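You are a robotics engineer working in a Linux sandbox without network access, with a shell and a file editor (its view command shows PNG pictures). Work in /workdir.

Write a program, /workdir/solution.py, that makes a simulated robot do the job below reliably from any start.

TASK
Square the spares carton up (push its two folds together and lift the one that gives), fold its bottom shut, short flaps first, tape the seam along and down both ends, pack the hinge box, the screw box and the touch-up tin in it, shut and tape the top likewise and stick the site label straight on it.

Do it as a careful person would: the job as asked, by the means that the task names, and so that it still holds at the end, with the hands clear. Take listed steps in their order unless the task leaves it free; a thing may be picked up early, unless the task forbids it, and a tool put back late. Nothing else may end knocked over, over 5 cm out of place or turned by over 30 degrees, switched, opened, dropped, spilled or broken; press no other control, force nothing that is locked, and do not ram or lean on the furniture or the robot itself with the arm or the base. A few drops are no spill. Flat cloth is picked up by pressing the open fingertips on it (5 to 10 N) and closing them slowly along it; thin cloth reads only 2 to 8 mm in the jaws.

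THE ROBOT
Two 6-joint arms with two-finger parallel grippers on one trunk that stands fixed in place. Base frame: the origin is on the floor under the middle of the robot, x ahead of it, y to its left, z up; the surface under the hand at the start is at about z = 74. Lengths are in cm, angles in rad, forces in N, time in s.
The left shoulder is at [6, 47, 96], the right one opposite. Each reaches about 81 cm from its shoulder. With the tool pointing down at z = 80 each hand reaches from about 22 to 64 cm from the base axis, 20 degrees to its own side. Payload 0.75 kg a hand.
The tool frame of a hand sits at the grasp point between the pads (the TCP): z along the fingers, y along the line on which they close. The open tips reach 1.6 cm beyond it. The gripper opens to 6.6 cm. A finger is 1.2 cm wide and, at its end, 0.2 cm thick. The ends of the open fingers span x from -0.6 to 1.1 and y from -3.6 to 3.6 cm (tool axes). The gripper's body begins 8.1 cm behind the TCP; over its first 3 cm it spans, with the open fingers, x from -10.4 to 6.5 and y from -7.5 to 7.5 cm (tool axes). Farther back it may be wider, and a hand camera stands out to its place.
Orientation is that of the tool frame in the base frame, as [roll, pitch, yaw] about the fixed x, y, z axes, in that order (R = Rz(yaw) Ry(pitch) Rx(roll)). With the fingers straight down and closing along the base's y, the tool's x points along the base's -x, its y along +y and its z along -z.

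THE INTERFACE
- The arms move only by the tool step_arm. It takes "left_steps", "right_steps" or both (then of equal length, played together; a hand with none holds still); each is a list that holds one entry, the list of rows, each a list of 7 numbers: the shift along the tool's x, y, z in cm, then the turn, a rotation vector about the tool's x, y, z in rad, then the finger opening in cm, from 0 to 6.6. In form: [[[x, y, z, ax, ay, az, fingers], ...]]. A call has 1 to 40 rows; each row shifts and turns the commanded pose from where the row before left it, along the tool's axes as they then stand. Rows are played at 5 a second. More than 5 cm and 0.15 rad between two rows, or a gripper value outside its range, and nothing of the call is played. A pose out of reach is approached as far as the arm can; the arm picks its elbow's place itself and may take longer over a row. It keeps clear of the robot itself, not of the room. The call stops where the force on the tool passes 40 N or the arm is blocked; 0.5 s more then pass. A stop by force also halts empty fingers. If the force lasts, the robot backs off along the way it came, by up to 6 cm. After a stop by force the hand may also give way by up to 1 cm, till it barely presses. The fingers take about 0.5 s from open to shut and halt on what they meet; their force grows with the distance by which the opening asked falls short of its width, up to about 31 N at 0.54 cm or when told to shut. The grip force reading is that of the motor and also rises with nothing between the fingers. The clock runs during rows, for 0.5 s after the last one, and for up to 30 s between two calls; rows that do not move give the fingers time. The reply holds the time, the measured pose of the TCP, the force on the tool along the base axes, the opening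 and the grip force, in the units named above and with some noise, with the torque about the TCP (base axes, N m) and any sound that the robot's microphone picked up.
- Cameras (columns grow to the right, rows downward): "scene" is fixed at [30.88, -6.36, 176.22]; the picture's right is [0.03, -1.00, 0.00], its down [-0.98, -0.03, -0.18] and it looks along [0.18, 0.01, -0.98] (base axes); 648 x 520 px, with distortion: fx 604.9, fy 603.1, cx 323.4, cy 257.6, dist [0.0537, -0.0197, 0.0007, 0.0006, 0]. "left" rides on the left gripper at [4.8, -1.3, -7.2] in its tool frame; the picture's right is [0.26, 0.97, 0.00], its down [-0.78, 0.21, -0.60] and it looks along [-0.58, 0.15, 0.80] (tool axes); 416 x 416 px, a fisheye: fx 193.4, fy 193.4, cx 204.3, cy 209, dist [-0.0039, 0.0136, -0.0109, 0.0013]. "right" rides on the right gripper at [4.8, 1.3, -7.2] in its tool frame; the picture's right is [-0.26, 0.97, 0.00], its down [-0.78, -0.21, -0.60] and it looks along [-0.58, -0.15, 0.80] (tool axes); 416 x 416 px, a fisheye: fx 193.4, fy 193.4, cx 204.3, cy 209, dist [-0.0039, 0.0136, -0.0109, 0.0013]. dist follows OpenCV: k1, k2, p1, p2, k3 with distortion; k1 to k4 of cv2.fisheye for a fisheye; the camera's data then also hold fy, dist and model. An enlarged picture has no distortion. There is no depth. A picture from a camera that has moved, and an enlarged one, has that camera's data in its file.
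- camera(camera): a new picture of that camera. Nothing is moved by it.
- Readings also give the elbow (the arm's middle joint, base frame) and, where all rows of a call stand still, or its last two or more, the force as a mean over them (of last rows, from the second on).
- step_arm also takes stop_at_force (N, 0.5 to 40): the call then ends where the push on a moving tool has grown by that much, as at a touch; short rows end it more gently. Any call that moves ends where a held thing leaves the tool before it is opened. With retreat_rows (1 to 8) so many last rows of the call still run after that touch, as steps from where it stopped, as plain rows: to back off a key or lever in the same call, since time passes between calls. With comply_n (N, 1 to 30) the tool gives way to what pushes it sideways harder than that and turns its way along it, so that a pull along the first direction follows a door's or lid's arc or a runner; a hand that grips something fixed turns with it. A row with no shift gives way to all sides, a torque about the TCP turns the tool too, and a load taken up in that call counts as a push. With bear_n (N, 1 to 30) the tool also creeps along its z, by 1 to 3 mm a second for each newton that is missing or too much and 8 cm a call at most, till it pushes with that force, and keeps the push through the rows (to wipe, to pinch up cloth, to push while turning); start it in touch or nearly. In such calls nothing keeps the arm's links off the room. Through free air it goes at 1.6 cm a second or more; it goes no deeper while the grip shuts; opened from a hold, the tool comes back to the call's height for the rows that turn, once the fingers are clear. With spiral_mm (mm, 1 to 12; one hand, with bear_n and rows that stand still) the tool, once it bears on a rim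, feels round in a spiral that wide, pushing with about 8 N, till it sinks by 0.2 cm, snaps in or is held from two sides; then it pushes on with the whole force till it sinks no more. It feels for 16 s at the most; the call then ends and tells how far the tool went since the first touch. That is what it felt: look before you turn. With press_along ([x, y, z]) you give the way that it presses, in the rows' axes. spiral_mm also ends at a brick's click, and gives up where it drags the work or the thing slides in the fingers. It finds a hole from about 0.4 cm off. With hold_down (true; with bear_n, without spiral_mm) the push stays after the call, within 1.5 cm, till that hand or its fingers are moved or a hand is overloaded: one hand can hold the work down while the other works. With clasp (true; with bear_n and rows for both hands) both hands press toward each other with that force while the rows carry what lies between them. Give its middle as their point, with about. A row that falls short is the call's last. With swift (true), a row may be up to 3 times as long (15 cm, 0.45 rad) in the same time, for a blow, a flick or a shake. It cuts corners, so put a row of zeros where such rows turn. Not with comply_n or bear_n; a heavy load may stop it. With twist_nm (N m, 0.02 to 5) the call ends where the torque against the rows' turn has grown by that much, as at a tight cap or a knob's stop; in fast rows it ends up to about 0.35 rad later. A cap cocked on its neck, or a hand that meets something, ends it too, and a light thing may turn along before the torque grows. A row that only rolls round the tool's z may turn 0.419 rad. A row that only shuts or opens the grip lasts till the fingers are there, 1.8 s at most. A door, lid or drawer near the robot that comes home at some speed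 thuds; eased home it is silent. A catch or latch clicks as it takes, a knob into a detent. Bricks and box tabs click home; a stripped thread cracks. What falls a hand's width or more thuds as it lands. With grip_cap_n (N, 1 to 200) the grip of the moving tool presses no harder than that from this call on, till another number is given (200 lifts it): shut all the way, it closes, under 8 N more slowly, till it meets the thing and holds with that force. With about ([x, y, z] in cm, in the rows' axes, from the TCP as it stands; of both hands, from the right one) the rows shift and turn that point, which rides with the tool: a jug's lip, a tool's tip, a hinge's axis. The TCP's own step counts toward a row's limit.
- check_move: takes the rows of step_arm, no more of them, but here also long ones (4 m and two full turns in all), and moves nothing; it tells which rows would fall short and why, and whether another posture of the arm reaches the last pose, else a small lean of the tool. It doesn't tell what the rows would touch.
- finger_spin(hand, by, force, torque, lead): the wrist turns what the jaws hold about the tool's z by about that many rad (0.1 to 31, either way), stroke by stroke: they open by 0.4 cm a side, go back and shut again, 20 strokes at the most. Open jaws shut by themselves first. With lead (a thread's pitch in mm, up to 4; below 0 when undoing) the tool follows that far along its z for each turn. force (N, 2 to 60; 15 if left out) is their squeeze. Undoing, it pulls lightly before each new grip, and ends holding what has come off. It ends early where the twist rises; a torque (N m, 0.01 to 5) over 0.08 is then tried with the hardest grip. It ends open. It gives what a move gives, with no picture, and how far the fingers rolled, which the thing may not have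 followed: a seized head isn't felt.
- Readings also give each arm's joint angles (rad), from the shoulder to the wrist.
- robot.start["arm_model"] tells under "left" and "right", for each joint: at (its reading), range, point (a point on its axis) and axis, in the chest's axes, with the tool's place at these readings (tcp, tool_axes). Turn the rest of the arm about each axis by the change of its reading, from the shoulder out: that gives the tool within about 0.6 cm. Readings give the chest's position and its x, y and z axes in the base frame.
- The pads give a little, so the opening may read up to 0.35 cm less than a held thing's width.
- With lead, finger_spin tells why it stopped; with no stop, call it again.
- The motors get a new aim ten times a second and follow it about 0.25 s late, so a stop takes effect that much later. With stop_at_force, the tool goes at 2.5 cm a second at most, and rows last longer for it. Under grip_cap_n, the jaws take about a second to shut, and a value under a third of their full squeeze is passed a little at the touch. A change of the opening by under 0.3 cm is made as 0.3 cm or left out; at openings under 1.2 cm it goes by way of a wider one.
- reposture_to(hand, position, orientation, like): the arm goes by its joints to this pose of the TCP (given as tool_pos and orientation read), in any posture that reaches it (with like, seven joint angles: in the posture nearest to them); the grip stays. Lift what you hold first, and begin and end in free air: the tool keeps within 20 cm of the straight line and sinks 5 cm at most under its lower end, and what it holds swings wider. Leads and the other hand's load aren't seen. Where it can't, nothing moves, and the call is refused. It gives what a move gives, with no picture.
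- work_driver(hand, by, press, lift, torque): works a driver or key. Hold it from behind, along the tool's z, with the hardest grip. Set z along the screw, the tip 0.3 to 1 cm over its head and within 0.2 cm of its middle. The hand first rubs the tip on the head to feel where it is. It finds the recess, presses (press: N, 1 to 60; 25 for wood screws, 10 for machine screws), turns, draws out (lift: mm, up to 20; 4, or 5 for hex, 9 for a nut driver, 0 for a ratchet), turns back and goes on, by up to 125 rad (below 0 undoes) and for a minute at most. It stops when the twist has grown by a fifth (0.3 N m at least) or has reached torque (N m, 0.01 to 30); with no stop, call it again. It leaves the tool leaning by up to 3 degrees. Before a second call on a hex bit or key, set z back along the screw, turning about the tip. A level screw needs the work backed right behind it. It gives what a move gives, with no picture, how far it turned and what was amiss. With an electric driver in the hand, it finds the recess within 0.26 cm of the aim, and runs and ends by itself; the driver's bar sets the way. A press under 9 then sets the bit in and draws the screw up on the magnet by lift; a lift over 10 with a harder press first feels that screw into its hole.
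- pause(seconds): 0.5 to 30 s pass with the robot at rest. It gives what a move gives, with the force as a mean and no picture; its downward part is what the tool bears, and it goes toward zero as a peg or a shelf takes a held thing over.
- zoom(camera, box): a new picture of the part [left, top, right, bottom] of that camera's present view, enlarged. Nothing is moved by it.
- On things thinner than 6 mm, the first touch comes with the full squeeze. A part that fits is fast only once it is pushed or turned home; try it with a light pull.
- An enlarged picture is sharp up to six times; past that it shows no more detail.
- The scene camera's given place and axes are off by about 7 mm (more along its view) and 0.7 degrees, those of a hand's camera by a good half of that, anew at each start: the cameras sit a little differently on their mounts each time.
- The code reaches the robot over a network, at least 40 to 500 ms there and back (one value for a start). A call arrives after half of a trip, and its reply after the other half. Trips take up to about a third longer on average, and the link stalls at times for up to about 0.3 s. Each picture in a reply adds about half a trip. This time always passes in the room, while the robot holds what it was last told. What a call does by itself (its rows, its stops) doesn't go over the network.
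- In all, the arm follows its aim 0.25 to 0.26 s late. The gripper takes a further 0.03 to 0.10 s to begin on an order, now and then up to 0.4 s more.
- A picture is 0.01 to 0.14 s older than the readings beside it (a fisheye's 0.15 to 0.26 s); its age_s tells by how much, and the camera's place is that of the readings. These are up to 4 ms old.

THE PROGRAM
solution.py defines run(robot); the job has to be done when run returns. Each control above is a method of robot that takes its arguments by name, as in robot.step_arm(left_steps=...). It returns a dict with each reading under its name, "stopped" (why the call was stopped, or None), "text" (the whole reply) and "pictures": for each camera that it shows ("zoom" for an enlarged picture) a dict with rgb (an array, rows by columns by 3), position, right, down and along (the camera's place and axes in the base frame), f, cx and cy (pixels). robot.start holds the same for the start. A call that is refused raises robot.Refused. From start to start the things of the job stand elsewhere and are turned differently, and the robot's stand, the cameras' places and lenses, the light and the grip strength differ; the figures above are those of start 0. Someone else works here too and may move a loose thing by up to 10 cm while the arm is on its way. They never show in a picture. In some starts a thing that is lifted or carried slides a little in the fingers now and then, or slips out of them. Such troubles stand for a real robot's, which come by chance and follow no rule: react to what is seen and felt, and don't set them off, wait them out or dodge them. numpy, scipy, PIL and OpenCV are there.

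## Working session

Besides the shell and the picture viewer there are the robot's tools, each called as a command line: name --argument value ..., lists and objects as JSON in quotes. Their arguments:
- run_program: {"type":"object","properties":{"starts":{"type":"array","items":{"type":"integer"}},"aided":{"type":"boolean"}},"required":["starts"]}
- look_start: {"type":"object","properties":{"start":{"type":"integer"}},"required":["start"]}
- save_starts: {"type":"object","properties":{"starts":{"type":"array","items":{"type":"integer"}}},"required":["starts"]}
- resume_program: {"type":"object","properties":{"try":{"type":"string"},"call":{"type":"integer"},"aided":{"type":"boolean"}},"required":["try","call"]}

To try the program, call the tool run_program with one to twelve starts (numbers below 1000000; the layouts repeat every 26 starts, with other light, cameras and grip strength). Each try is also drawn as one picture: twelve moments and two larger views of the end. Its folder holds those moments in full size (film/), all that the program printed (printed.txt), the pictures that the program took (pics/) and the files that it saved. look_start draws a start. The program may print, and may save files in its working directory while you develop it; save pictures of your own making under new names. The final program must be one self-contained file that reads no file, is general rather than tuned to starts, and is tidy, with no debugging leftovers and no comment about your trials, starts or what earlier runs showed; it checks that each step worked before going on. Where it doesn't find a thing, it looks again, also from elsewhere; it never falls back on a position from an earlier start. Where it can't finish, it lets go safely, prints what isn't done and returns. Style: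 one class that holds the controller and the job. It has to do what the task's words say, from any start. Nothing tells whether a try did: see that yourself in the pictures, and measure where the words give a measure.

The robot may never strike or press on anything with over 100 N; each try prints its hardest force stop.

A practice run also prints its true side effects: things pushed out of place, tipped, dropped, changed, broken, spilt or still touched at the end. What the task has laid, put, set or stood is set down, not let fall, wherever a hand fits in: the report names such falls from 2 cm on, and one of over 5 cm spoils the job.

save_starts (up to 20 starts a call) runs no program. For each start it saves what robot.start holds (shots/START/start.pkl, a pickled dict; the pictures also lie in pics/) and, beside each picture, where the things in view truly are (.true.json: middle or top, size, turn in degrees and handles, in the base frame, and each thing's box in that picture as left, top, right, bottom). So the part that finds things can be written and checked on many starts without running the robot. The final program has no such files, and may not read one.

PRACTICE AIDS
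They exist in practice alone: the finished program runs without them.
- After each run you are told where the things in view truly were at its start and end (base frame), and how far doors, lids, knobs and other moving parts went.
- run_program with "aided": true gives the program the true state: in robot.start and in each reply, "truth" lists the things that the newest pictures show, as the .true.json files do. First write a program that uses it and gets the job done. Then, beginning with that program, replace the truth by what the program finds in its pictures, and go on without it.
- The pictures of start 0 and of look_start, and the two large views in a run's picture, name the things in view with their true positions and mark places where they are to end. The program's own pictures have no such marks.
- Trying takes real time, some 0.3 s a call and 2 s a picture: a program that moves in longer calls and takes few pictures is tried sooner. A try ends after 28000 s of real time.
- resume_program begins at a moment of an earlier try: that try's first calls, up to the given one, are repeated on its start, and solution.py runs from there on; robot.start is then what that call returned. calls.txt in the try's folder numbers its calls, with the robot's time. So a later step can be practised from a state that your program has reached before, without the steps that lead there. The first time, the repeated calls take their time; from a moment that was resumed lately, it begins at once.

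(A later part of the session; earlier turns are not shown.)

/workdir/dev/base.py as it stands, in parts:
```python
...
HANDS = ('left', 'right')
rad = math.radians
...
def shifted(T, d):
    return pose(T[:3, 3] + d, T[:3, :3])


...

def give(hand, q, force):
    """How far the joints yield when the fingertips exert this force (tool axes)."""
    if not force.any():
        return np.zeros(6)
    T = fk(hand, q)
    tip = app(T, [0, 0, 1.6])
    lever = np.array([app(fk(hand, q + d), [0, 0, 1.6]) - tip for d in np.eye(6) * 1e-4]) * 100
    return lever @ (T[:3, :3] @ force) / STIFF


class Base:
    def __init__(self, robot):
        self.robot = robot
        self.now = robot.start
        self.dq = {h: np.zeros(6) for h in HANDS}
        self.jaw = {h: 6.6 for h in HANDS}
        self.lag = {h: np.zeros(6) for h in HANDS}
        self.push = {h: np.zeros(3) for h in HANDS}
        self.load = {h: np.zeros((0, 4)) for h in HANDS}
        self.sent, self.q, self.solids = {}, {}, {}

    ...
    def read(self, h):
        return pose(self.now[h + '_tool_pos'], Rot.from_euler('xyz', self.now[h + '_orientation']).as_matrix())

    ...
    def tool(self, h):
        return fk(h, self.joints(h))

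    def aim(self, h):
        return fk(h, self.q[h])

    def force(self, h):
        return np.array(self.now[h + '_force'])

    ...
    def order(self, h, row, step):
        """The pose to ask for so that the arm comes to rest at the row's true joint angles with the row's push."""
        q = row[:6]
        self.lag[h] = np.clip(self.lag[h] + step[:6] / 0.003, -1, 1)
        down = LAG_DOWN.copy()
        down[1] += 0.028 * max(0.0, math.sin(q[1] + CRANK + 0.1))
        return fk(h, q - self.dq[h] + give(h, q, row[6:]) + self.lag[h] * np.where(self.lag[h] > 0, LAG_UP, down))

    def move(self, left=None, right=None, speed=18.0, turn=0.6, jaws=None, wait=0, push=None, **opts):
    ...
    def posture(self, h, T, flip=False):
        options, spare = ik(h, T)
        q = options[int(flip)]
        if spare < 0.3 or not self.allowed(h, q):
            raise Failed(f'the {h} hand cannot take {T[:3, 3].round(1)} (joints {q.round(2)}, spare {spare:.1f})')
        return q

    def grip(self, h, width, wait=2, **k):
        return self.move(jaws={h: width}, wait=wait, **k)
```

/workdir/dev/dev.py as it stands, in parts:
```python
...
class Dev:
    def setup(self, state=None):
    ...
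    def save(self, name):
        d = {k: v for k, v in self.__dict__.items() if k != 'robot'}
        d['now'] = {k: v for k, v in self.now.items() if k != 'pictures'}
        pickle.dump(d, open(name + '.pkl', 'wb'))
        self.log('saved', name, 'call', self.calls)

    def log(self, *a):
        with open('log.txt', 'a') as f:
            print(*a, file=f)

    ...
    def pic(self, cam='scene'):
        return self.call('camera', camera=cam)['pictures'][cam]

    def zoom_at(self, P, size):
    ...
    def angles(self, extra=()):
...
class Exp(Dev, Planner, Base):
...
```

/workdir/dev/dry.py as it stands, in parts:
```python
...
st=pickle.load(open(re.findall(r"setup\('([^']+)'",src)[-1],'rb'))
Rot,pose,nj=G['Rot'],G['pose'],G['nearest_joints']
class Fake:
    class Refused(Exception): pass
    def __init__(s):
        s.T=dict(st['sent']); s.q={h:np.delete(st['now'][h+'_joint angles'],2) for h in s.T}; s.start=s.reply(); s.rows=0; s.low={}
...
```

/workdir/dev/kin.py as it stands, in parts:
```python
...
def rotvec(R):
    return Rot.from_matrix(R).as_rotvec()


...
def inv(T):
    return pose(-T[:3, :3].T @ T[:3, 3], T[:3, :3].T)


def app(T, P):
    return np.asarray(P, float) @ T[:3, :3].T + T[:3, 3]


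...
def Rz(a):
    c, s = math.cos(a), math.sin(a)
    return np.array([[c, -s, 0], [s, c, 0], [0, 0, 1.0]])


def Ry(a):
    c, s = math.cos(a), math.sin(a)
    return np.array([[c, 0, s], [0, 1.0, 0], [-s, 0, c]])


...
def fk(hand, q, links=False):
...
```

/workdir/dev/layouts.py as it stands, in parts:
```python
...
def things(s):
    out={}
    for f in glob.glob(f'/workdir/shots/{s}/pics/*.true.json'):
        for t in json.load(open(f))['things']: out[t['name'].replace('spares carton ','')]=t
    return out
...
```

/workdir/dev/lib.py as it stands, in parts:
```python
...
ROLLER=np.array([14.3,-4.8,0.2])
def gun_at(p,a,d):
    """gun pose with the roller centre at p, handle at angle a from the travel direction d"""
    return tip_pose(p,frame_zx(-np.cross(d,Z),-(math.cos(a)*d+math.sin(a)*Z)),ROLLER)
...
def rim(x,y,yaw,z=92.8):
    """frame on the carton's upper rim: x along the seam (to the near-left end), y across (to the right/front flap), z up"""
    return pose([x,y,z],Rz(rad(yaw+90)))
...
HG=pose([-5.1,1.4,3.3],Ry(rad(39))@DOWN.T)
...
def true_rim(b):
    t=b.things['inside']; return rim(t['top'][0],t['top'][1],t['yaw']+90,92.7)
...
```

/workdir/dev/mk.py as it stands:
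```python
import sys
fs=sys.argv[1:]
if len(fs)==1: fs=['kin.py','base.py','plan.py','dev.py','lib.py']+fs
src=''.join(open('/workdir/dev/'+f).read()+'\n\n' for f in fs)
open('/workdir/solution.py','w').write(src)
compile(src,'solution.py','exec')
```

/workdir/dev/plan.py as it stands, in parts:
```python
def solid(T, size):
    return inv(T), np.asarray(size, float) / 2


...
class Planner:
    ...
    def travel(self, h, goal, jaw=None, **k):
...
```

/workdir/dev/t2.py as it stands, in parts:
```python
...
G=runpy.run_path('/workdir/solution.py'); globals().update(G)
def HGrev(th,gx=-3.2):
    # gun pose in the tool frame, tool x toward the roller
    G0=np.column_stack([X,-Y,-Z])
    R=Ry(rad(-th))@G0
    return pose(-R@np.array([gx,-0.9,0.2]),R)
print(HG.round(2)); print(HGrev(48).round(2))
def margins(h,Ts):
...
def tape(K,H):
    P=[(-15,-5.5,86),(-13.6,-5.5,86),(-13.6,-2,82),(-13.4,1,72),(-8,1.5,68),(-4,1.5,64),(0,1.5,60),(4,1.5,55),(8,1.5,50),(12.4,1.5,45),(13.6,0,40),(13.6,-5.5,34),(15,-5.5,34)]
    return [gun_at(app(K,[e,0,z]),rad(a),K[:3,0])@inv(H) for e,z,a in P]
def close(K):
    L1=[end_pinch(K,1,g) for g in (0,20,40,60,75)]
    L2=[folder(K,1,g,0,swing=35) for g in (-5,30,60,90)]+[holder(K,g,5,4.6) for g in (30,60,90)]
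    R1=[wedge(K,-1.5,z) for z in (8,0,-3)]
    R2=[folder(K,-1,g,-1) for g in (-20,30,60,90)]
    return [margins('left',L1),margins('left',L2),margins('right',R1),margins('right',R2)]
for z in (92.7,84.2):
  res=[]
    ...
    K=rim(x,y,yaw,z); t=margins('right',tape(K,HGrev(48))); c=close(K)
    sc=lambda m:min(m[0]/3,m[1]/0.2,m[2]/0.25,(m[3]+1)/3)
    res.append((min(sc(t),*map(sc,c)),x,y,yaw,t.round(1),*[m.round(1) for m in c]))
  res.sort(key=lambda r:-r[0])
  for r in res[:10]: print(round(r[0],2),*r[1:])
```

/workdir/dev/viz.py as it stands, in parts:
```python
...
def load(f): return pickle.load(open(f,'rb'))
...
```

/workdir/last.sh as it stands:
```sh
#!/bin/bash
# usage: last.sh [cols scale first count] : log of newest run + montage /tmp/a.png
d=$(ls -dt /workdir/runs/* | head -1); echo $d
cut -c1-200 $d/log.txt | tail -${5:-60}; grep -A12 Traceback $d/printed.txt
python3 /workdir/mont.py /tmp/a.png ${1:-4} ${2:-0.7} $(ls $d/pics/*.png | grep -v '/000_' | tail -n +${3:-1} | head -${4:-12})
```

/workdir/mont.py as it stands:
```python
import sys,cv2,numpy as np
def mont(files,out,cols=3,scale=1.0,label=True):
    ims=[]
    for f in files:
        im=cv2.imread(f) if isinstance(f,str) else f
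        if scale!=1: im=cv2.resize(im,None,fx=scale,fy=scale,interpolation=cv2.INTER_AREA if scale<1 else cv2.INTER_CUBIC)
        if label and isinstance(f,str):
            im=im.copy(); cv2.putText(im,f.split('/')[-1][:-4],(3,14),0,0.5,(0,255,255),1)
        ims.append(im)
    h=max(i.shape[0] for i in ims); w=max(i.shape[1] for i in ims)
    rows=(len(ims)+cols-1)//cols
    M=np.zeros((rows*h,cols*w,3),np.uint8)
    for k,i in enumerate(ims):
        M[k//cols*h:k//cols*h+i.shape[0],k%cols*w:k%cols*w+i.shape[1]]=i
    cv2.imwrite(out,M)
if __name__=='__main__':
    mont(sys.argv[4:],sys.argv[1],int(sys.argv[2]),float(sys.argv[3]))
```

View /workdir/runs/044_start26/film.png

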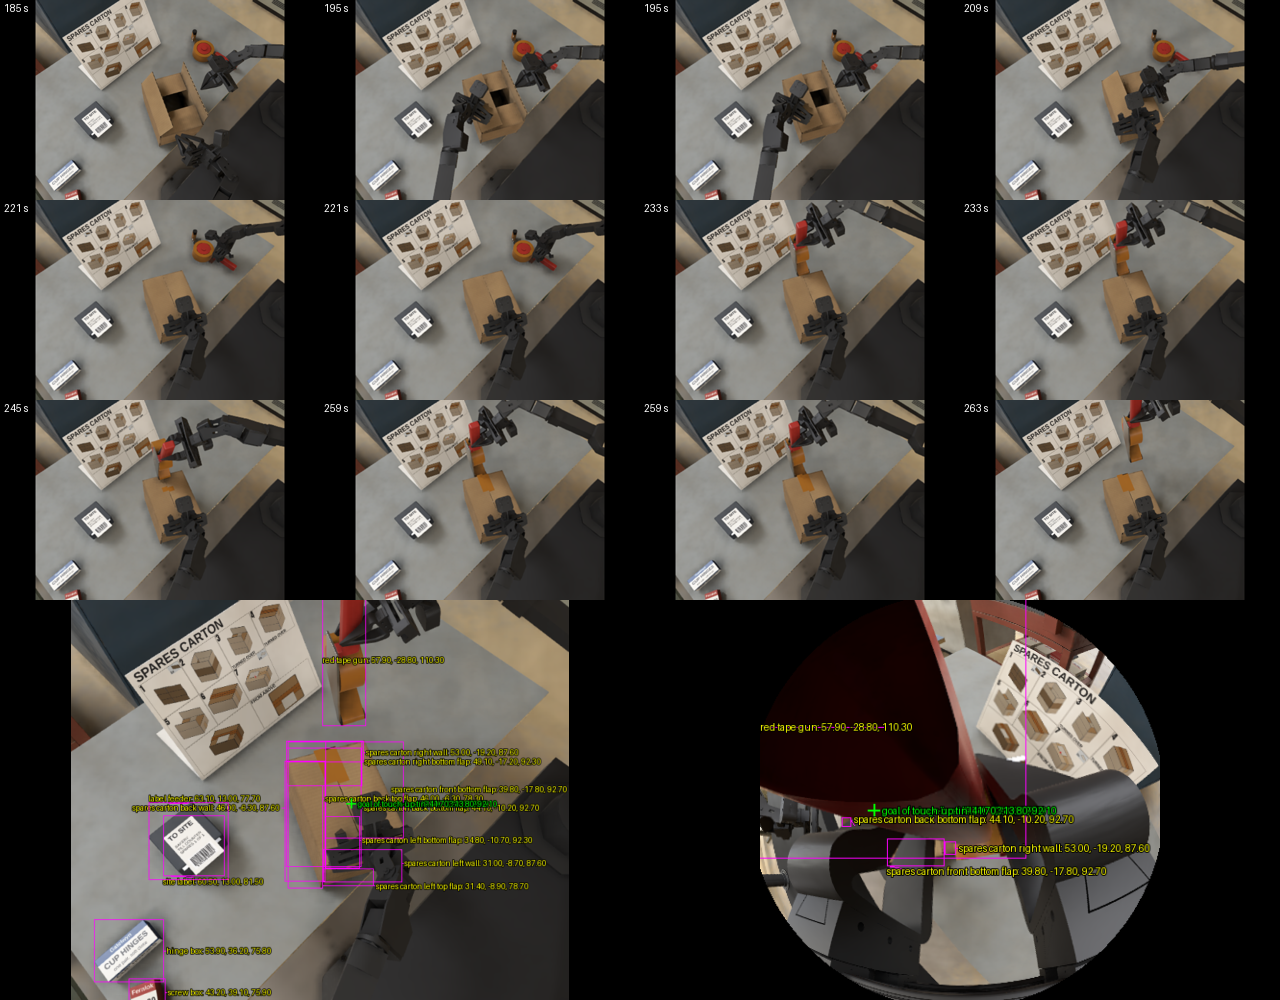

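```bash
cd /workdir/dev; cat >> lib.py <<'EOF'
def HGrev(th,gx=-3.4):
    R=Ry(rad(-th))@np.column_stack([X,-Y,-Z])
    return pose(-R@np.array([gx,-0.9,-0.6]),R)
def rows_of(Ts):
    out=[]
    for A,B in zip(Ts,Ts[1:]):
        D=inv(A)@B; out.append([*map(float,D[:3,3]),*map(float,rotvec(D[:3,:3])),3.0])
    return out
EOF
cat > e34.py <<'EOF'
def run(robot):
    b=Exp(robot).setup('/workdir/runs/043_start26/s14.pkl')
    K=true_rim(b)
    b.solids['carton']=solid(K@pose([0,0,-9.2]),[24.8,17.8,19])
    G=pose([50.9,-53.3,76.9],Rz(rad(5)))
    T=G@inv(HGrev(0))
    b.travel('right',shifted(T,10*Z),5.5)
    b.move(right=T,speed=8); b.st('at gun','r')
    b.grip('right',0,grip_cap_n=200); b.st('gripped','r'); b.zoom_at([50,-53,78],40); b.angles(('red tape gun',))
    b.save('g0')
    b.move(right=shifted(T,18*Z),speed=8); b.st('lifted','r'); b.zoom_at([50,-53,88],50); b.log(b.things['red tape gun']); b.pic('right')
    R0=(gun_at(np.zeros(3),rad(34),rim(0,0,70)[:3,0])@inv(HGrev(35)))[:3,:3]
    for z in (106,98):
        for y in (-20,-14,-8,-2):
            W=lambda x: pose(np.array([x,y,z])+20*R0[:,2],R0)
            Ts=[b.sent['right'],pose([40,-30,110],b.sent['right'][:3,:3]),W(25)]+[W(x) for x in range(16,-13,-2)]
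            r=b.robot.check_move(right_steps=[rows_of(Ts)])
            b.log('probe',z,y,r['text'].replace('\n',' | ')[:330])
EOF
python3 mk.py e34.py; python3 dry.py; grep tight /tmp/dry/log.txt
```

```text
dry ok, least spare/limit/j5 {'right': array([14.31,  0.17,  0.67])}
  tight  right {'table': 0.6, 'gun': -3.7}
  tight  right {'table': 0.6, 'gun': -3.7}
```

resume_program --try "043_start26" --call 136 --aided true

```text
start 26: the program ran to its end; ended at 232 s after 16 calls; force stops 0; side effects: site carton back bottom is still touched; site carton front bottom is still touched; site tape gun is still touched; picture: runs/045_start26/film.png
truly, at the start (base frame, cm): spares carton middle [50.0, -11.5, 74.2], turned -90.0 degrees; hinge box middle [45.9, 22.0, 75.8], turned -91.0 degrees; spares carton inside top [45.5, -11.5, 82.8], turned -90.0 degrees; screw box middle [46.3, 9.3, 75.9], turned -115.0 degrees; touch-up tin middle [33.6, 8.6, 76.0], turned -113.0 degrees; site label middle [60.5, 13.0, 81.5], turned -90.0 degrees; spares carton back bottom flap middle [40.6, -28.5, 75.2], turned to 0.0 degrees (shut 90.0, open 0.0); spares carton back wall middle [50.0, -28.5, 75.2], turned to 178.0 degrees (shut 90.0, open 0.0); spares carton front bottom flap middle [40.6, -11.5, 74.2], turned to 0.0 degrees (shut 90.0, open 0.0); spares carton left bottom flap middle [41.0, -8.0, 74.9], turned to 0.0 degrees (shut 90.0, open 0.0); spares carton left wall middle [50.0, -8.0, 74.9], turned to 2.0 degrees (shut 90.0, open 0.0); spares carton back top flap middle [59.4, -28.5, 75.2], turned to 0.0 degrees (shut 90.0, open 0.0); spares carton front top flap middle [59.4, -11.5, 74.2], turned to 0.0 degrees (shut 90.0, open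 0.0); spares carton left top flap middle [59.0, -8.0, 74.9], turned to 0.0 degrees (shut 90.0, open 0.0); label feeder middle [63.1, 13.0, 77.7], turned -90.0 degrees; red tape gun middle [50.9, -53.3, 76.9], turned 5.0 degrees
truly, at the end (base frame, cm): spares carton middle [37.9, -21.7, 87.6], turned -26.0 degrees; hinge box middle [53.9, 36.2, 75.8], turned -90.0 degrees; spares carton inside top [41.7, -13.8, 92.1], turned -26.0 degrees; screw box middle [43.2, 39.1, 75.9], turned -115.0 degrees; site label middle [60.5, 13.0, 81.5], turned -90.0 degrees; spares carton left bottom flap middle [34.8, -10.7, 92.3], turned to 90.0 degrees (shut 90.0, open 0.0); red tape gun middle [51.0, -52.9, 94.3], turned 5.0 degrees; spares carton back bottom flap middle [44.1, -10.2, 92.7], turned to 90.3 degrees (shut 90.0, open 0.0); spares carton front bottom flap middle [39.8, -17.8, 92.7], turned to 90.3 degrees (shut 90.0, open 0.0); spares carton left wall middle [31.0, -8.7, 87.6], turned to 87.8 degrees (shut 90.0, open 0.0); spares carton back wall middle [46.0, -6.3, 87.6], turned to 92.2 degrees (shut 90.0, open 0.0); spares carton right bottom flap middle [49.1, -17.2, 92.3], turned to 90.0 degrees (shut 90.0, open 0.0); spares carton left top flap middle [31.4, -8.9, 78.7], turned to 5.9 degrees (shut 90.0, open 0.0); spares carton back top flap middle [46.0, -6.3, 78.3], turned to 0.1 degrees (shut 90.0, open 0.0); spares carton front top flap middle [38.0, -21.5, 78.3], turned to 1.7 degrees (shut 90.0, open 0.0); spares carton right wall middle [53.0, -19.2, 87.6], turned to 87.8 degrees (shut 90.0, open 0.0)
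truly, parts that move: spares carton back bottom flap turns from 90 (shut) to 0 (open) degrees: 0 at the start, 0 to 90.3 on the way, 90.3 at the end; spares carton back wall turns from 90 (shut) to 0 (open) degrees: 178 at the start, 91.3 to 178 on the way, 92.2 at the end; spares carton front bottom flap turns from 90 (shut) to 0 (open) degrees: 0 at the start, -0.1 to 90.3 on the way, 90.3 at the end; spares carton left bottom flap turns from 90 (shut) to 0 (open) degrees: 0 at the start, 0 to 90.1 on the way, 90 at the end; spares carton left wall turns from 90 (shut) to 0 (open) degrees: 2 at the start, 2 to 88.7 on the way, 87.8 at the end; spares carton back top flap turns from 90 (shut) to 0 (open) degrees: 0 at the start, 0 to 2.4 on the way, 0.1 at the end; spares carton front top flap turns from 90 (shut) to 0 (open) degrees: 0 at the start, -0.5 to 1.8 on the way, 1.7 at the end; spares carton left top flap turns from 90 (shut) to 0 (open) degrees: 0 at the start, 0 to 5.9 on the way, 5.9 at the end
```

```bash
cd /workdir; sed -i 's/cut -c1-200/cut -c1-${W:-200}/' last.sh; W=420 ./last.sh 3 0.8 1 3
```

```text
/workdir/runs/045_start26
[139] at gun R p[ 47.5 -54.7  76.1] e[-0.  -0.2 -0.2] F[0. 0. 3.] w5.48
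  tight  right {'table': 0.6, 'gun': -3.7}
[140] gripped R p[ 47.7 -54.8  76.1] e[ 0.1 -0.3 -0.2] F[1. 0. 5.] w2.18
  tight  right {'table': 0.6, 'gun': -3.7}
      bbf=90.3 fbf=90.3 lbf=90.0 rbf=90.0 btf=0.3 ftf=1.6 ltf=5.9 bw=92.2 lw=87.8 rw=87.8 | spares carton [38.0, -21.6, 87.6] y-26.0 t90 | inside [41.7, -13.8, 92.1] y-26.0 tNone | red tape gun [51.0, -53.0, 76.9] y4.0 t0
saved g0 call 141
[142] lifted R p[ 47.6 -54.6  93.6] e[ 0.  -0.1 -0.7] F[ 1. -0. -8.] w2.18
{'name': 'red tape gun', 'centre': [51.0, -52.9, 94.3], 'size': [30.7, 12.5, 5.8], 'yaw': 5.0, 'tilt': 2, 'foot_top_z': [90.8, 97.9], 'handles': [[41.9, -55.4, 94.7]], 'call': 143}
probe 106 -20 right hand would fall short: row 1, 2, 3, 4, 5, 6, 7, 8, 9, 10, 11, 12, 13, 14, 15, 16, 17 (row 1: joint 6 at its end (1 is at the shoulder); short by 20.2 cm and 0.017 rad; another posture of the arm reaches the last pose)
probe 106 -14 right hand would fall short: row 1, 2, 3, 4, 5, 6, 7, 8, 9, 10, 11, 12, 13, 14, 15, 16, 17 (row 1: joint 6 at its end (1 is at the shoulder); short by 20.2 cm and 0.017 rad; another posture of the arm reaches the last pose)
probe 106 -8 right hand would fall short: row 1, 2, 3, 4, 5, 6, 7, 8, 9, 10, 11, 12, 13, 14, 15, 16, 17 (row 1: joint 6 at its end (1 is at the shoulder); short by 20.2 cm and 0.017 rad; another posture of the arm reaches the last pose)
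probe 106 -2 right hand would fall short: row 1, 2, 3, 4, 5, 6, 7, 8, 9, 10, 11, 12, 13, 14, 15, 16, 17 (row 1: joint 6 at its end (1 is at the shoulder); short by 20.2 cm and 0.017 rad; another posture of the arm reaches the last pose)
probe 98 -20 right hand would fall short: row 1, 2, 3, 4, 5, 6, 7, 8, 9, 10, 11, 12, 13, 14, 15, 16, 17 (row 1: joint 6 at its end (1 is at the shoulder); short by 20.2 cm and 0.017 rad; another posture of the arm reaches the last pose)
probe 98 -14 right hand would fall short: row 1, 2, 3, 4, 5, 6, 7, 8, 9, 10, 11, 12, 13, 14, 15, 16, 17 (row 1: joint 6 at its end (1 is at the shoulder); short by 20.2 cm and 0.017 rad; another posture of the arm reaches the last pose)
probe 98 -8 right hand would fall short: row 1, 2, 3, 4, 5, 6, 7, 8, 9, 10, 11, 12, 13, 14, 15, 16, 17 (row 1: joint 6 at its end (1 is at the shoulder); short by 20.2 cm and 0.017 rad; another posture of the arm reaches the last pose)
probe 98 -2 right hand would fall short: row 1, 2, 3, 4, 5, 6, 7, 8, 9, 10, 11, 12, 13, 14, 15, 16, 17 (row 1: joint 6 at its end (1 is at the shoulder); short by 20.2 cm and 0.017 rad; another posture of the arm reaches the last pose)
```

View /tmp/a.png

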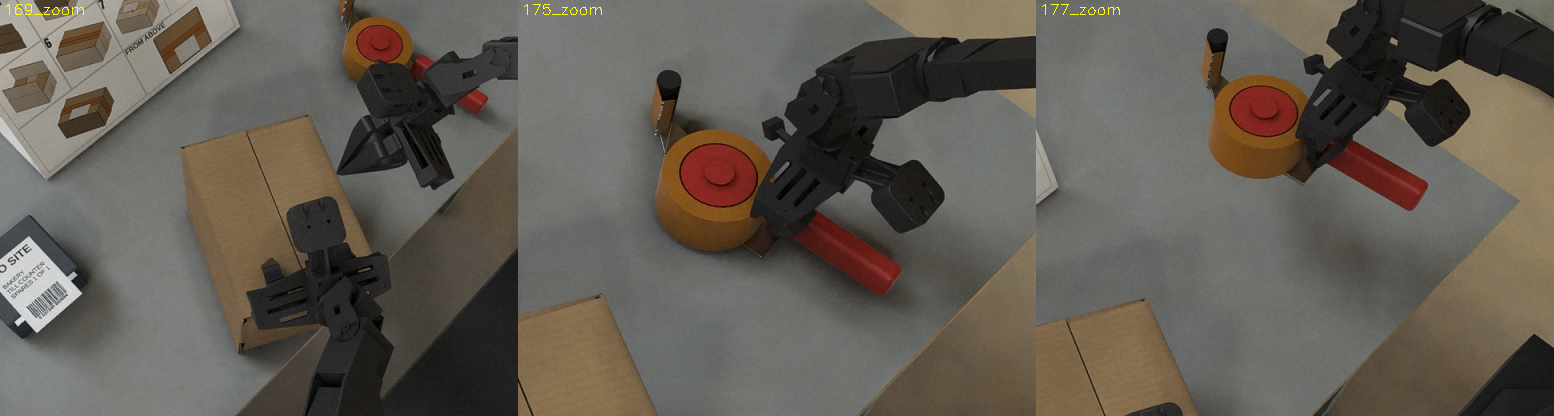

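```bash
cd /workdir/dev; python3 - <<'EOF'
s=open('t2.py').read()
s=s[:s.index('for z in (92.7')].replace("print(HG.round(2)); print(HGrev(48).round(2))","").replace("def HGrev(th,gx=-3.2)","def HGold(th,gx=-3.2)")
open('t2lib.py','w').write(s)
open('t2.py','w').write("exec(open('t2lib.py').read())\n"+'''
sc=lambda m:min(m[0]/3,m[1]/0.2,m[2]/0.25,(m[3]+1)/3)
for th in (0,15,25,35):
  for x,y,yaw in ((41,-11,70),(42,-12,65),(44,-11,70),(44,-10,60),(42,-10,75),(44,-14,70)):
    print(th,x,y,yaw,[margins('right',tape(rim(x,y,yaw,z),HGrev(th))).round(1) for z in (92.7,84.2)])
for x,y,yaw in ((41,-11,70),(42,-12,65),(44,-11,70),(44,-10,60),(42,-10,75),(42,-8,70),(42,-8,60),(40,-8,60)):
    for z in (92.7,84.2): print(x,y,yaw,z,*[m.round(1) for m in close(rim(x,y,yaw,z))])
''')
EOF
python3 t2.py
```

```text
0 41 -11 70 [array([13.1, -1.2,  0.6, -1.1]), array([14. , -1.1,  0.9, -1.1])]
0 42 -12 65 [array([14.6, -1.3,  0.6, -1. ]), array([15.5, -1.2,  0.9, -1. ])]
0 44 -11 70 [array([10.3, -1.2,  0.6,  1.2]), array([11.1, -1.1,  0.9,  0.9])]
0 44 -10 60 [array([14.5, -1.4,  0.5,  1.5]), array([15.4, -1.3,  0.8,  0.9])]
0 42 -10 75 [array([ 9.7, -1.1,  0.6,  1.2]), array([10.5, -1.1,  0.9,  0.9])]
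0 44 -14 70 [array([10.9, -1.1,  0.6,  3.1]), array([11.7, -1.1,  1. ,  0.9])]
15 41 -11 70 [array([11.8, -1.8,  0.2, -3.6]), array([13.6, -1.4,  0.5, -3.6])]
15 42 -12 65 [array([13.2, -1.8,  0.2, -2. ]), array([15. , -1.5,  0.5, -2. ])]
15 44 -11 70 [array([ 9. , -1.7,  0.2, -0.6]), array([10.7, -1.3,  0.5, -0.6])]
15 44 -10 60 [array([13. , -1.9,  0.1,  0.3]), array([14.8, -1.6,  0.4,  0.3])]
15 42 -10 75 [array([ 8.5, -1.6,  0.2, -2.2]), array([10.2, -1.3,  0.5, -2.2])]
15 44 -14 70 [array([ 9.7, -1.6,  0.2, -0.1]), array([11.4, -1.3,  0.5, -0.1])]
25 41 -11 70 [array([10.2,  0.3,  0.1, -4. ]), array([12.5, -1.7,  0.2, -4. ])]
25 42 -12 65 [array([11.6,  0.8,  0.1, -2.3]), array([13.9, -1.8,  0.2, -2.3])]
25 44 -11 70 [array([ 7.5,  0.7,  0.1, -1. ]), array([ 9.7, -1.7,  0.2, -1. ])]
25 44 -10 60 [array([11.2,  0.8,  0.2, -2.1]), array([13.6, -1.9,  0.1, -2.1])]
25 42 -10 75 [array([ 7.1,  0.7,  0.1, -3.5]), array([ 9.2, -1.6,  0.3, -3.5])]
25 44 -14 70 [array([ 8.2,  0.7,  0.1, -1. ]), array([10.4, -1.6,  0.3, -1. ])]
35 41 -11 70 [array([ 8.3,  0.8,  0.4, -4.1]), array([11. ,  0.7,  0.1, -4.1])]
35 42 -12 65 [array([ 9.5,  0.8,  0.4, -2.8]), array([12.3,  0.7,  0.1, -2.8])]
35 44 -11 70 [array([ 5.6,  0.7,  0.3, -1.1]), array([ 8.2,  0.6,  0.1, -1.1])]
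35 44 -10 60 [array([ 9. ,  0.8,  0.4, -3.4]), array([11.8,  0.7,  0.1, -3.4])]
35 42 -10 75 [array([ 5.3,  0.6,  0.3, -3.8]), array([ 7.8,  0.6,  0.1, -3.8])]
35 44 -14 70 [array([ 6.4,  0.7,  0.3, -1.1]), array([ 9. ,  0.6,  0.1, -1.1])]
41 -11 70 92.7 [6.3 0.3 0.8 3.5] [ 5.3  0.5  0.6 10.2] [ 5.1  0.6  1.3 15.6] [22.   0.9  0.5 19.2]
41 -11 70 84.2 [ 5.8  0.1  0.8 -0.4] [6.6 0.4 0.5 6.3] [8.6 0.6 1.1 7.1] [24.2  0.8  0.4 10.7]
42 -12 65 92.7 [7.5 0.4 0.7 4.7] [ 4.2  0.5  0.8 11.4] [ 5.1  0.6  1.3 15.6] [22.6  0.9  0.5 19.2]
42 -12 65 84.2 [ 6.9  0.2  0.7 -0. ] [5.8 0.4 0.6 7.6] [8.6 0.6 1.1 7.1] [24.8  0.8  0.4 10.7]
44 -11 70 92.7 [5.9 0.3 0.8 5.7] [ 4.3  0.5  0.7 12.2] [ 3.2  0.5  1.4 15.6] [19.6  1.   0.6 19.2]
44 -11 70 84.2 [ 5.3  0.1  0.8 -0. ] [5.6 0.4 0.5 9. ] [6.6 0.5 1.1 7.1] [21.7  0.8  0.5 10.7]
44 -10 60 92.7 [11.3  0.5  0.5  7.3] [ 3.4  0.4  0.7 14. ] [ 2.7  0.5  1.4 15.6] [20.8  0.9  0.4 19.2]
44 -10 60 84.2 [10.6  0.3  0.6  0.1] [5.1 0.3 0.6 9.9] [6.  0.5 1.2 7.1] [22.8  0.8  0.3 10.7]
42 -10 75 92.7 [4.8 0.3 0.9 4. ] [ 4.6  0.5  0.6 10.4] [ 3.8  0.5  1.3 15.6] [19.7  1.   0.6 19.2]
42 -10 75 84.2 [ 4.3  0.1  0.9 -0.2] [5.9 0.4 0.4 7. ] [7.2 0.6 1.1 7.1] [21.9  0.8  0.5 10.7]
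42 -8 70 92.7 [9.2 0.4 0.8 4.7] [ 7.7  0.6  0.6 11.5] [ 2.6  0.5  1.4 15.6] [19.7  1.   0.5 19.2]
42 -8 70 84.2 [ 8.6  0.2  0.8 -0.1] [9.1 0.5 0.5 7.2] [5.9 0.5 1.2 7.1] [21.7  0.8  0.4 10.7]
42 -8 60 92.7 [13.7  0.5  0.5  5.8] [ 6.1  0.6  0.7 13.3] [ 2.7  0.5  1.4 15.6] [21.2  0.9  0.4 18.8]
42 -8 60 84.2 [13.   0.3  0.6 -0. ] [7.9 0.4 0.6 8. ] [6.  0.5 1.2 7.1] [23.2  0.8  0.2 10.7]
40 -8 60 92.7 [14.   0.5  0.6  4.5] [ 7.4  0.6  0.7 11.9] [ 3.9  0.5  1.3 15.6] [22.6  0.9  0.3 17.2]
40 -8 60 84.2 [13.3  0.3  0.7 -0.4] [9.3 0.5 0.6 6.2] [7.3 0.6 1.1 7.1] [24.7  0.7  0.2 10.7]
```

```bash
cd /workdir/dev; python3 - <<'EOF'
s=open('base.py').read()
s=s.replace('''def give(hand, q, force):
    """How far the joints yield when the fingertips exert this force (tool axes)."""''','''def give(hand, q, force, point):
    """How far the joints yield when this point of the hand exerts this force (both in tool axes)."""''')
s=s.replace("tip = app(T, [0, 0, 1.6])\n    lever = np.array([app(fk(hand, q + d), [0, 0, 1.6]) - tip","tip = app(T, point)\n    lever = np.array([app(fk(hand, q + d), point) - tip")
s=s.replace("        self.sent, self.q, self.solids","        self.point = {h: np.array([0, 0, 1.6]) for h in HANDS}\n        self.weight = {h: (0.0, np.zeros(3)) for h in HANDS}\n        self.sent, self.q, self.solids")
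s=s.replace("        return fk(h, q - self.dq[h] + give(h, q, row[6:]) +","        weight, middle = self.weight[h]\n        bend = give(h, q, row[6:], self.point[h]) + give(h, q, weight * fk(h, q)[2, :3], middle)\n        return fk(h, q - self.dq[h] + bend +")
open('base.py','w').write(s)
s=open('lib.py').read()
s+='''H0=HGrev(0)
def taper0(K,e,z,a,c=0): return gun_at(app(K,[e,-c,z]),rad(a),K[:3,0])@inv(H0)
def hold_gun(b):
    b.solids.pop('gun',None)
    P=np.array([[3.7,1.3,0,6.2],[14.3,-4.8,0,3],[10.5,-2,0,3.5],[-12,-0.9,0,2]])
    b.load['right']=np.column_stack([app(H0,P[:,:3]),P[:,3]]); b.point['right']=app(H0,ROLLER); b.weight['right']=(3.5,app(H0,[2,0,0]))
def gunlog0(b,K,tag,truth=False):
    G=inv(K)@b.tool('right')@H0; P=app(G,ROLLER); F=K[:3,:3].T@b.force('right')
    s=f"[{b.calls}] {tag} roller e,c,z {P[0]:.1f} {-P[1]:.1f} {P[2]:.1f}  F {F.round(0)} w{b.now['right_gripper_width']}"
    if truth:
        g=b.things['red tape gun']; A=app(inv(K)@G@inv(G),g['centre']); A=app(inv(G)@inv(K),g['centre']); B=app(inv(G)@inv(K),g['handles'][0])
        s+=f" in gun frame: centre {A.round(1)} handle {B.round(1)} age {b.calls-g['call']}"
    b.log(s)
'''
open('lib.py','w').write(s)
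EOF
cat > e35.py <<'EOF'
def run(robot):
    b=Exp(robot).setup('/workdir/runs/045_start26/g0.pkl')
    K=true_rim(b); E=K[:3,0]
    def look(tag): b.zoom_at([50,-17,97],40); gunlog0(b,K,tag,True)
    def go(ps,speed=4): b.move(right=[taper0(K,e,z,a) for e,z,a,F in ps],push={'right':[F for e,z,a,F in ps]},speed=speed); gunlog0(b,K,f'a{ps[-1][2]} f{np.linalg.norm(ps[-1][3]):.0f}')
    hold_gun(b)
    b.move(right=shifted(b.aim('right'),15*Z),speed=8); b.zoom_at([50,-53,88],50); gunlog0(b,K,'lifted',True)
    b.travel('right',b.posture('right',taper0(K,-16,-7,90),flip=True)); look('behind'); b.pic('right')
    b.save('g1')
    for z,F in ((-7,3),(-5,5),(-3,7)):
        go([(-13.6,z,90,F*E)]); go([(-13.6,z+2,90,F*E)]); look('wall')
    go([(-16,-1,90,0*E)]); look('off')
    go([(-16,4,84,0*E),(-11.5,3,84,0*E)],8)
    for e,F in ((-11.5,2),(-9,4),(-6.5,6)):
        go([(e,1.5,84,-F*Z)]); go([(e+2.5,1.5,84,-F*Z)]); look('top')
    b.pic('right')
    b.save('g2')
EOF
python3 mk.py e35.py; python3 dry.py; grep tight /tmp/dry/log.txt
```

```text
dry ok, least spare/limit/j5 {'right': array([10.85,  0.17,  0.  ])}
```

resume_program --try "045_start26" --call 141 --aided true

```text
start 26: the program ran to its end; ended at 257 s after 28 calls; force stops 0; side effects: site carton back bottom is still touched; site carton front bottom is still touched; site tape gun is still touched; picture: runs/046_start26/film.png
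truly, at the start (base frame, cm): spares carton middle [50.0, -11.5, 74.2], turned -90.0 degrees; hinge box middle [45.9, 22.0, 75.8], turned -91.0 degrees; spares carton inside top [45.5, -11.5, 82.8], turned -90.0 degrees; screw box middle [46.3, 9.3, 75.9], turned -115.0 degrees; touch-up tin middle [33.6, 8.6, 76.0], turned -113.0 degrees; site label middle [60.5, 13.0, 81.5], turned -90.0 degrees; spares carton back bottom flap middle [40.6, -28.5, 75.2], turned to 0.0 degrees (shut 90.0, open 0.0); spares carton back wall middle [50.0, -28.5, 75.2], turned to 178.0 degrees (shut 90.0, open 0.0); spares carton front bottom flap middle [40.6, -11.5, 74.2], turned to 0.0 degrees (shut 90.0, open 0.0); spares carton left bottom flap middle [41.0, -8.0, 74.9], turned to 0.0 degrees (shut 90.0, open 0.0); spares carton left wall middle [50.0, -8.0, 74.9], turned to 2.0 degrees (shut 90.0, open 0.0); spares carton back top flap middle [59.4, -28.5, 75.2], turned to 0.0 degrees (shut 90.0, open 0.0); spares carton front top flap middle [59.4, -11.5, 74.2], turned to 0.0 degrees (shut 90.0, open 0.0); spares carton left top flap middle [59.0, -8.0, 74.9], turned to 0.0 degrees (shut 90.0, open 0.0); label feeder middle [63.1, 13.0, 77.7], turned -90.0 degrees; red tape gun middle [50.9, -53.3, 76.9], turned 5.0 degrees
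truly, at the end (base frame, cm): spares carton middle [37.9, -21.7, 87.6], turned -26.0 degrees; hinge box middle [53.9, 36.2, 75.8], turned -90.0 degrees; spares carton inside top [41.7, -13.8, 92.1], turned -26.0 degrees; screw box middle [43.2, 39.1, 75.9], turned -115.0 degrees; site label middle [60.5, 13.0, 81.5], turned -90.0 degrees; spares carton left bottom flap middle [34.8, -10.7, 92.3], turned to 90.0 degrees (shut 90.0, open 0.0); red tape gun middle [66.8, -42.1, 126.6], turned 124.0 degrees; spares carton back bottom flap middle [44.1, -10.2, 92.7], turned to 90.3 degrees (shut 90.0, open 0.0); spares carton front bottom flap middle [39.8, -17.8, 92.7], turned to 90.3 degrees (shut 90.0, open 0.0); spares carton left wall middle [31.0, -8.7, 87.6], turned to 87.8 degrees (shut 90.0, open 0.0); spares carton back wall middle [46.0, -6.3, 87.6], turned to 92.2 degrees (shut 90.0, open 0.0); spares carton right bottom flap middle [49.1, -17.2, 92.3], turned to 90.0 degrees (shut 90.0, open 0.0); spares carton left top flap middle [31.4, -8.9, 78.7], turned to 5.9 degrees (shut 90.0, open 0.0); spares carton back top flap middle [46.0, -6.3, 78.3], turned to 0.1 degrees (shut 90.0, open 0.0); spares carton right wall middle [53.0, -19.2, 87.6], turned to 87.8 degrees (shut 90.0, open 0.0); spares carton right top flap middle [53.0, -19.2, 78.7], turned to -0.0 degrees (shut 90.0, open 0.0)
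truly, parts that move: spares carton back bottom flap turns from 90 (shut) to 0 (open) degrees: 0 at the start, 0 to 90.3 on the way, 90.3 at the end; spares carton back wall turns from 90 (shut) to 0 (open) degrees: 178 at the start, 92.2 to 178 on the way, 92.2 at the end; spares carton front bottom flap turns from 90 (shut) to 0 (open) degrees: 0 at the start, 0 to 90.3 on the way, 90.3 at the end; spares carton left bottom flap turns from 90 (shut) to 0 (open) degrees: 0 at the start, 0 to 90 on the way, 90 at the end; spares carton left wall turns from 90 (shut) to 0 (open) degrees: 2 at the start, 2 to 87.8 on the way, 87.8 at the end; spares carton back top flap turns from 90 (shut) to 0 (open) degrees: 0 at the start, 0 to 0.3 on the way, 0.1 at the end; spares carton front top flap turns from 90 (shut) to 0 (open) degrees: 0 at the start, 0 to 1.8 on the way, 1.7 at the end; spares carton left top flap turns from 90 (shut) to 0 (open) degrees: 0 at the start, 0 to 5.9 on the way, 5.9 at the end
```

```bash
cd /workdir; ./last.sh 4 0.75 3 12
```

```text
/workdir/runs/046_start26
[143] lifted roller e,c,z -40.5 -28.2 -1.2  F [-0. -1. -8.] w2.18 in gun frame: centre [0.1 0.5 0.3] handle [-9.2 -1.2  0.3] age 0
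  NOTE 144 right hand out of reach, approached as far as the arm can: row 17 (row 17: the arm can't take that pose from this posture; short by 1.8 cm and 0.105 rad)
[146] behind roller e,c,z -17.7 -2.9 45.4  F [-3. -3. -2.] w2.18 in gun frame: centre [0.3 0.5 0.7] handle [-9.  -1.1  0.9] age 0
saved g1 call 147
[148] a90 f3 roller e,c,z -21.4 -4.4 47.0  F [ 6.  3. -7.] w2.18
[149] a90 f3 roller e,c,z -22.3 -5.3 45.9  F [ 0. -0.  0.] w2.18
[150] wall roller e,c,z -22.3 -5.3 45.9  F [ 0. -0.  0.] w2.18 in gun frame: centre [0.2 0.5 0.7] handle [-9.  -1.2  1. ] age 0
[151] a90 f5 roller e,c,z -23.3 -5.4 45.8  F [ 7.  4. -6.] w2.18
[152] a90 f5 roller e,c,z -24.3 -6.2 45.0  F [ 0.  0. -0.] w2.18
[153] wall roller e,c,z -24.3 -6.2 45.0  F [ 0.  0. -0.] w2.18 in gun frame: centre [0.3 0.5 0.8] handle [-9.  -1.1  1. ] age 0
[154] a90 f7 roller e,c,z -25.4 -6.4 45.0  F [ 7.  3. -5.] w2.18
[155] a90 f7 roller e,c,z -26.5 -7.2 44.0  F [ 1.  1. -2.] w2.18
[156] wall roller e,c,z -26.5 -7.2 44.0  F [ 1.  1. -2.] w2.18 in gun frame: centre [0.3 0.5 0.8] handle [-9.  -1.2  1. ] age 0
[157] a90 f0 roller e,c,z -21.4 -5.1 39.7  F [-8. -5. -3.] w2.18
[158] off roller e,c,z -21.4 -5.1 39.7  F [-8. -5. -3.] w2.18 in gun frame: centre [0.3 0.6 0.8] handle [-9.1 -1.2  0.9] age 0
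[159] a84 f0 roller e,c,z -26.0 -8.9 40.3  F [ 8.  3. -6.] w2.18
[160] a84 f2 roller e,c,z -25.7 -7.3 40.9  F [-3. -1. -8.] w2.18
[161] a84 f2 roller e,c,z -26.4 -9.0 43.3  F [ 9.  2. -8.] w2.18
[162] top roller e,c,z -26.4 -9.0 43.3  F [ 9.  2. -8.] w2.18 in gun frame: centre [0.2 0.6 0.9] handle [-9.1 -1.1  1. ] age 0
[163] a84 f4 roller e,c,z -26.4 -9.0 43.4  F [ 6.  3. -6.] w2.18
[164] a84 f4 roller e,c,z -27.8 -9.8 45.3  F [10.  3. -7.] w2.18
[165] top roller e,c,z -27.8 -9.8 45.3  F [10.  3. -7.] w2.18 in gun frame: centre [0.2 0.6 0.8] handle [-9.2 -1.2  1. ] age 0
[166] a84 f6 roller e,c,z -27.8 -9.8 45.3  F [ 9.  3. -7.] w2.18
[167] a84 f6 roller e,c,z -29.1 -10.4 47.2  F [10.  3. -9.] w2.18
[168] top roller e,c,z -29.1 -10.4 47.2  F [10.  3. -9.] w2.18 in gun frame: centre [0.2 0.6 0.8] handle [-9.2 -1.2  1.1] age 0
saved g2 call 169
```

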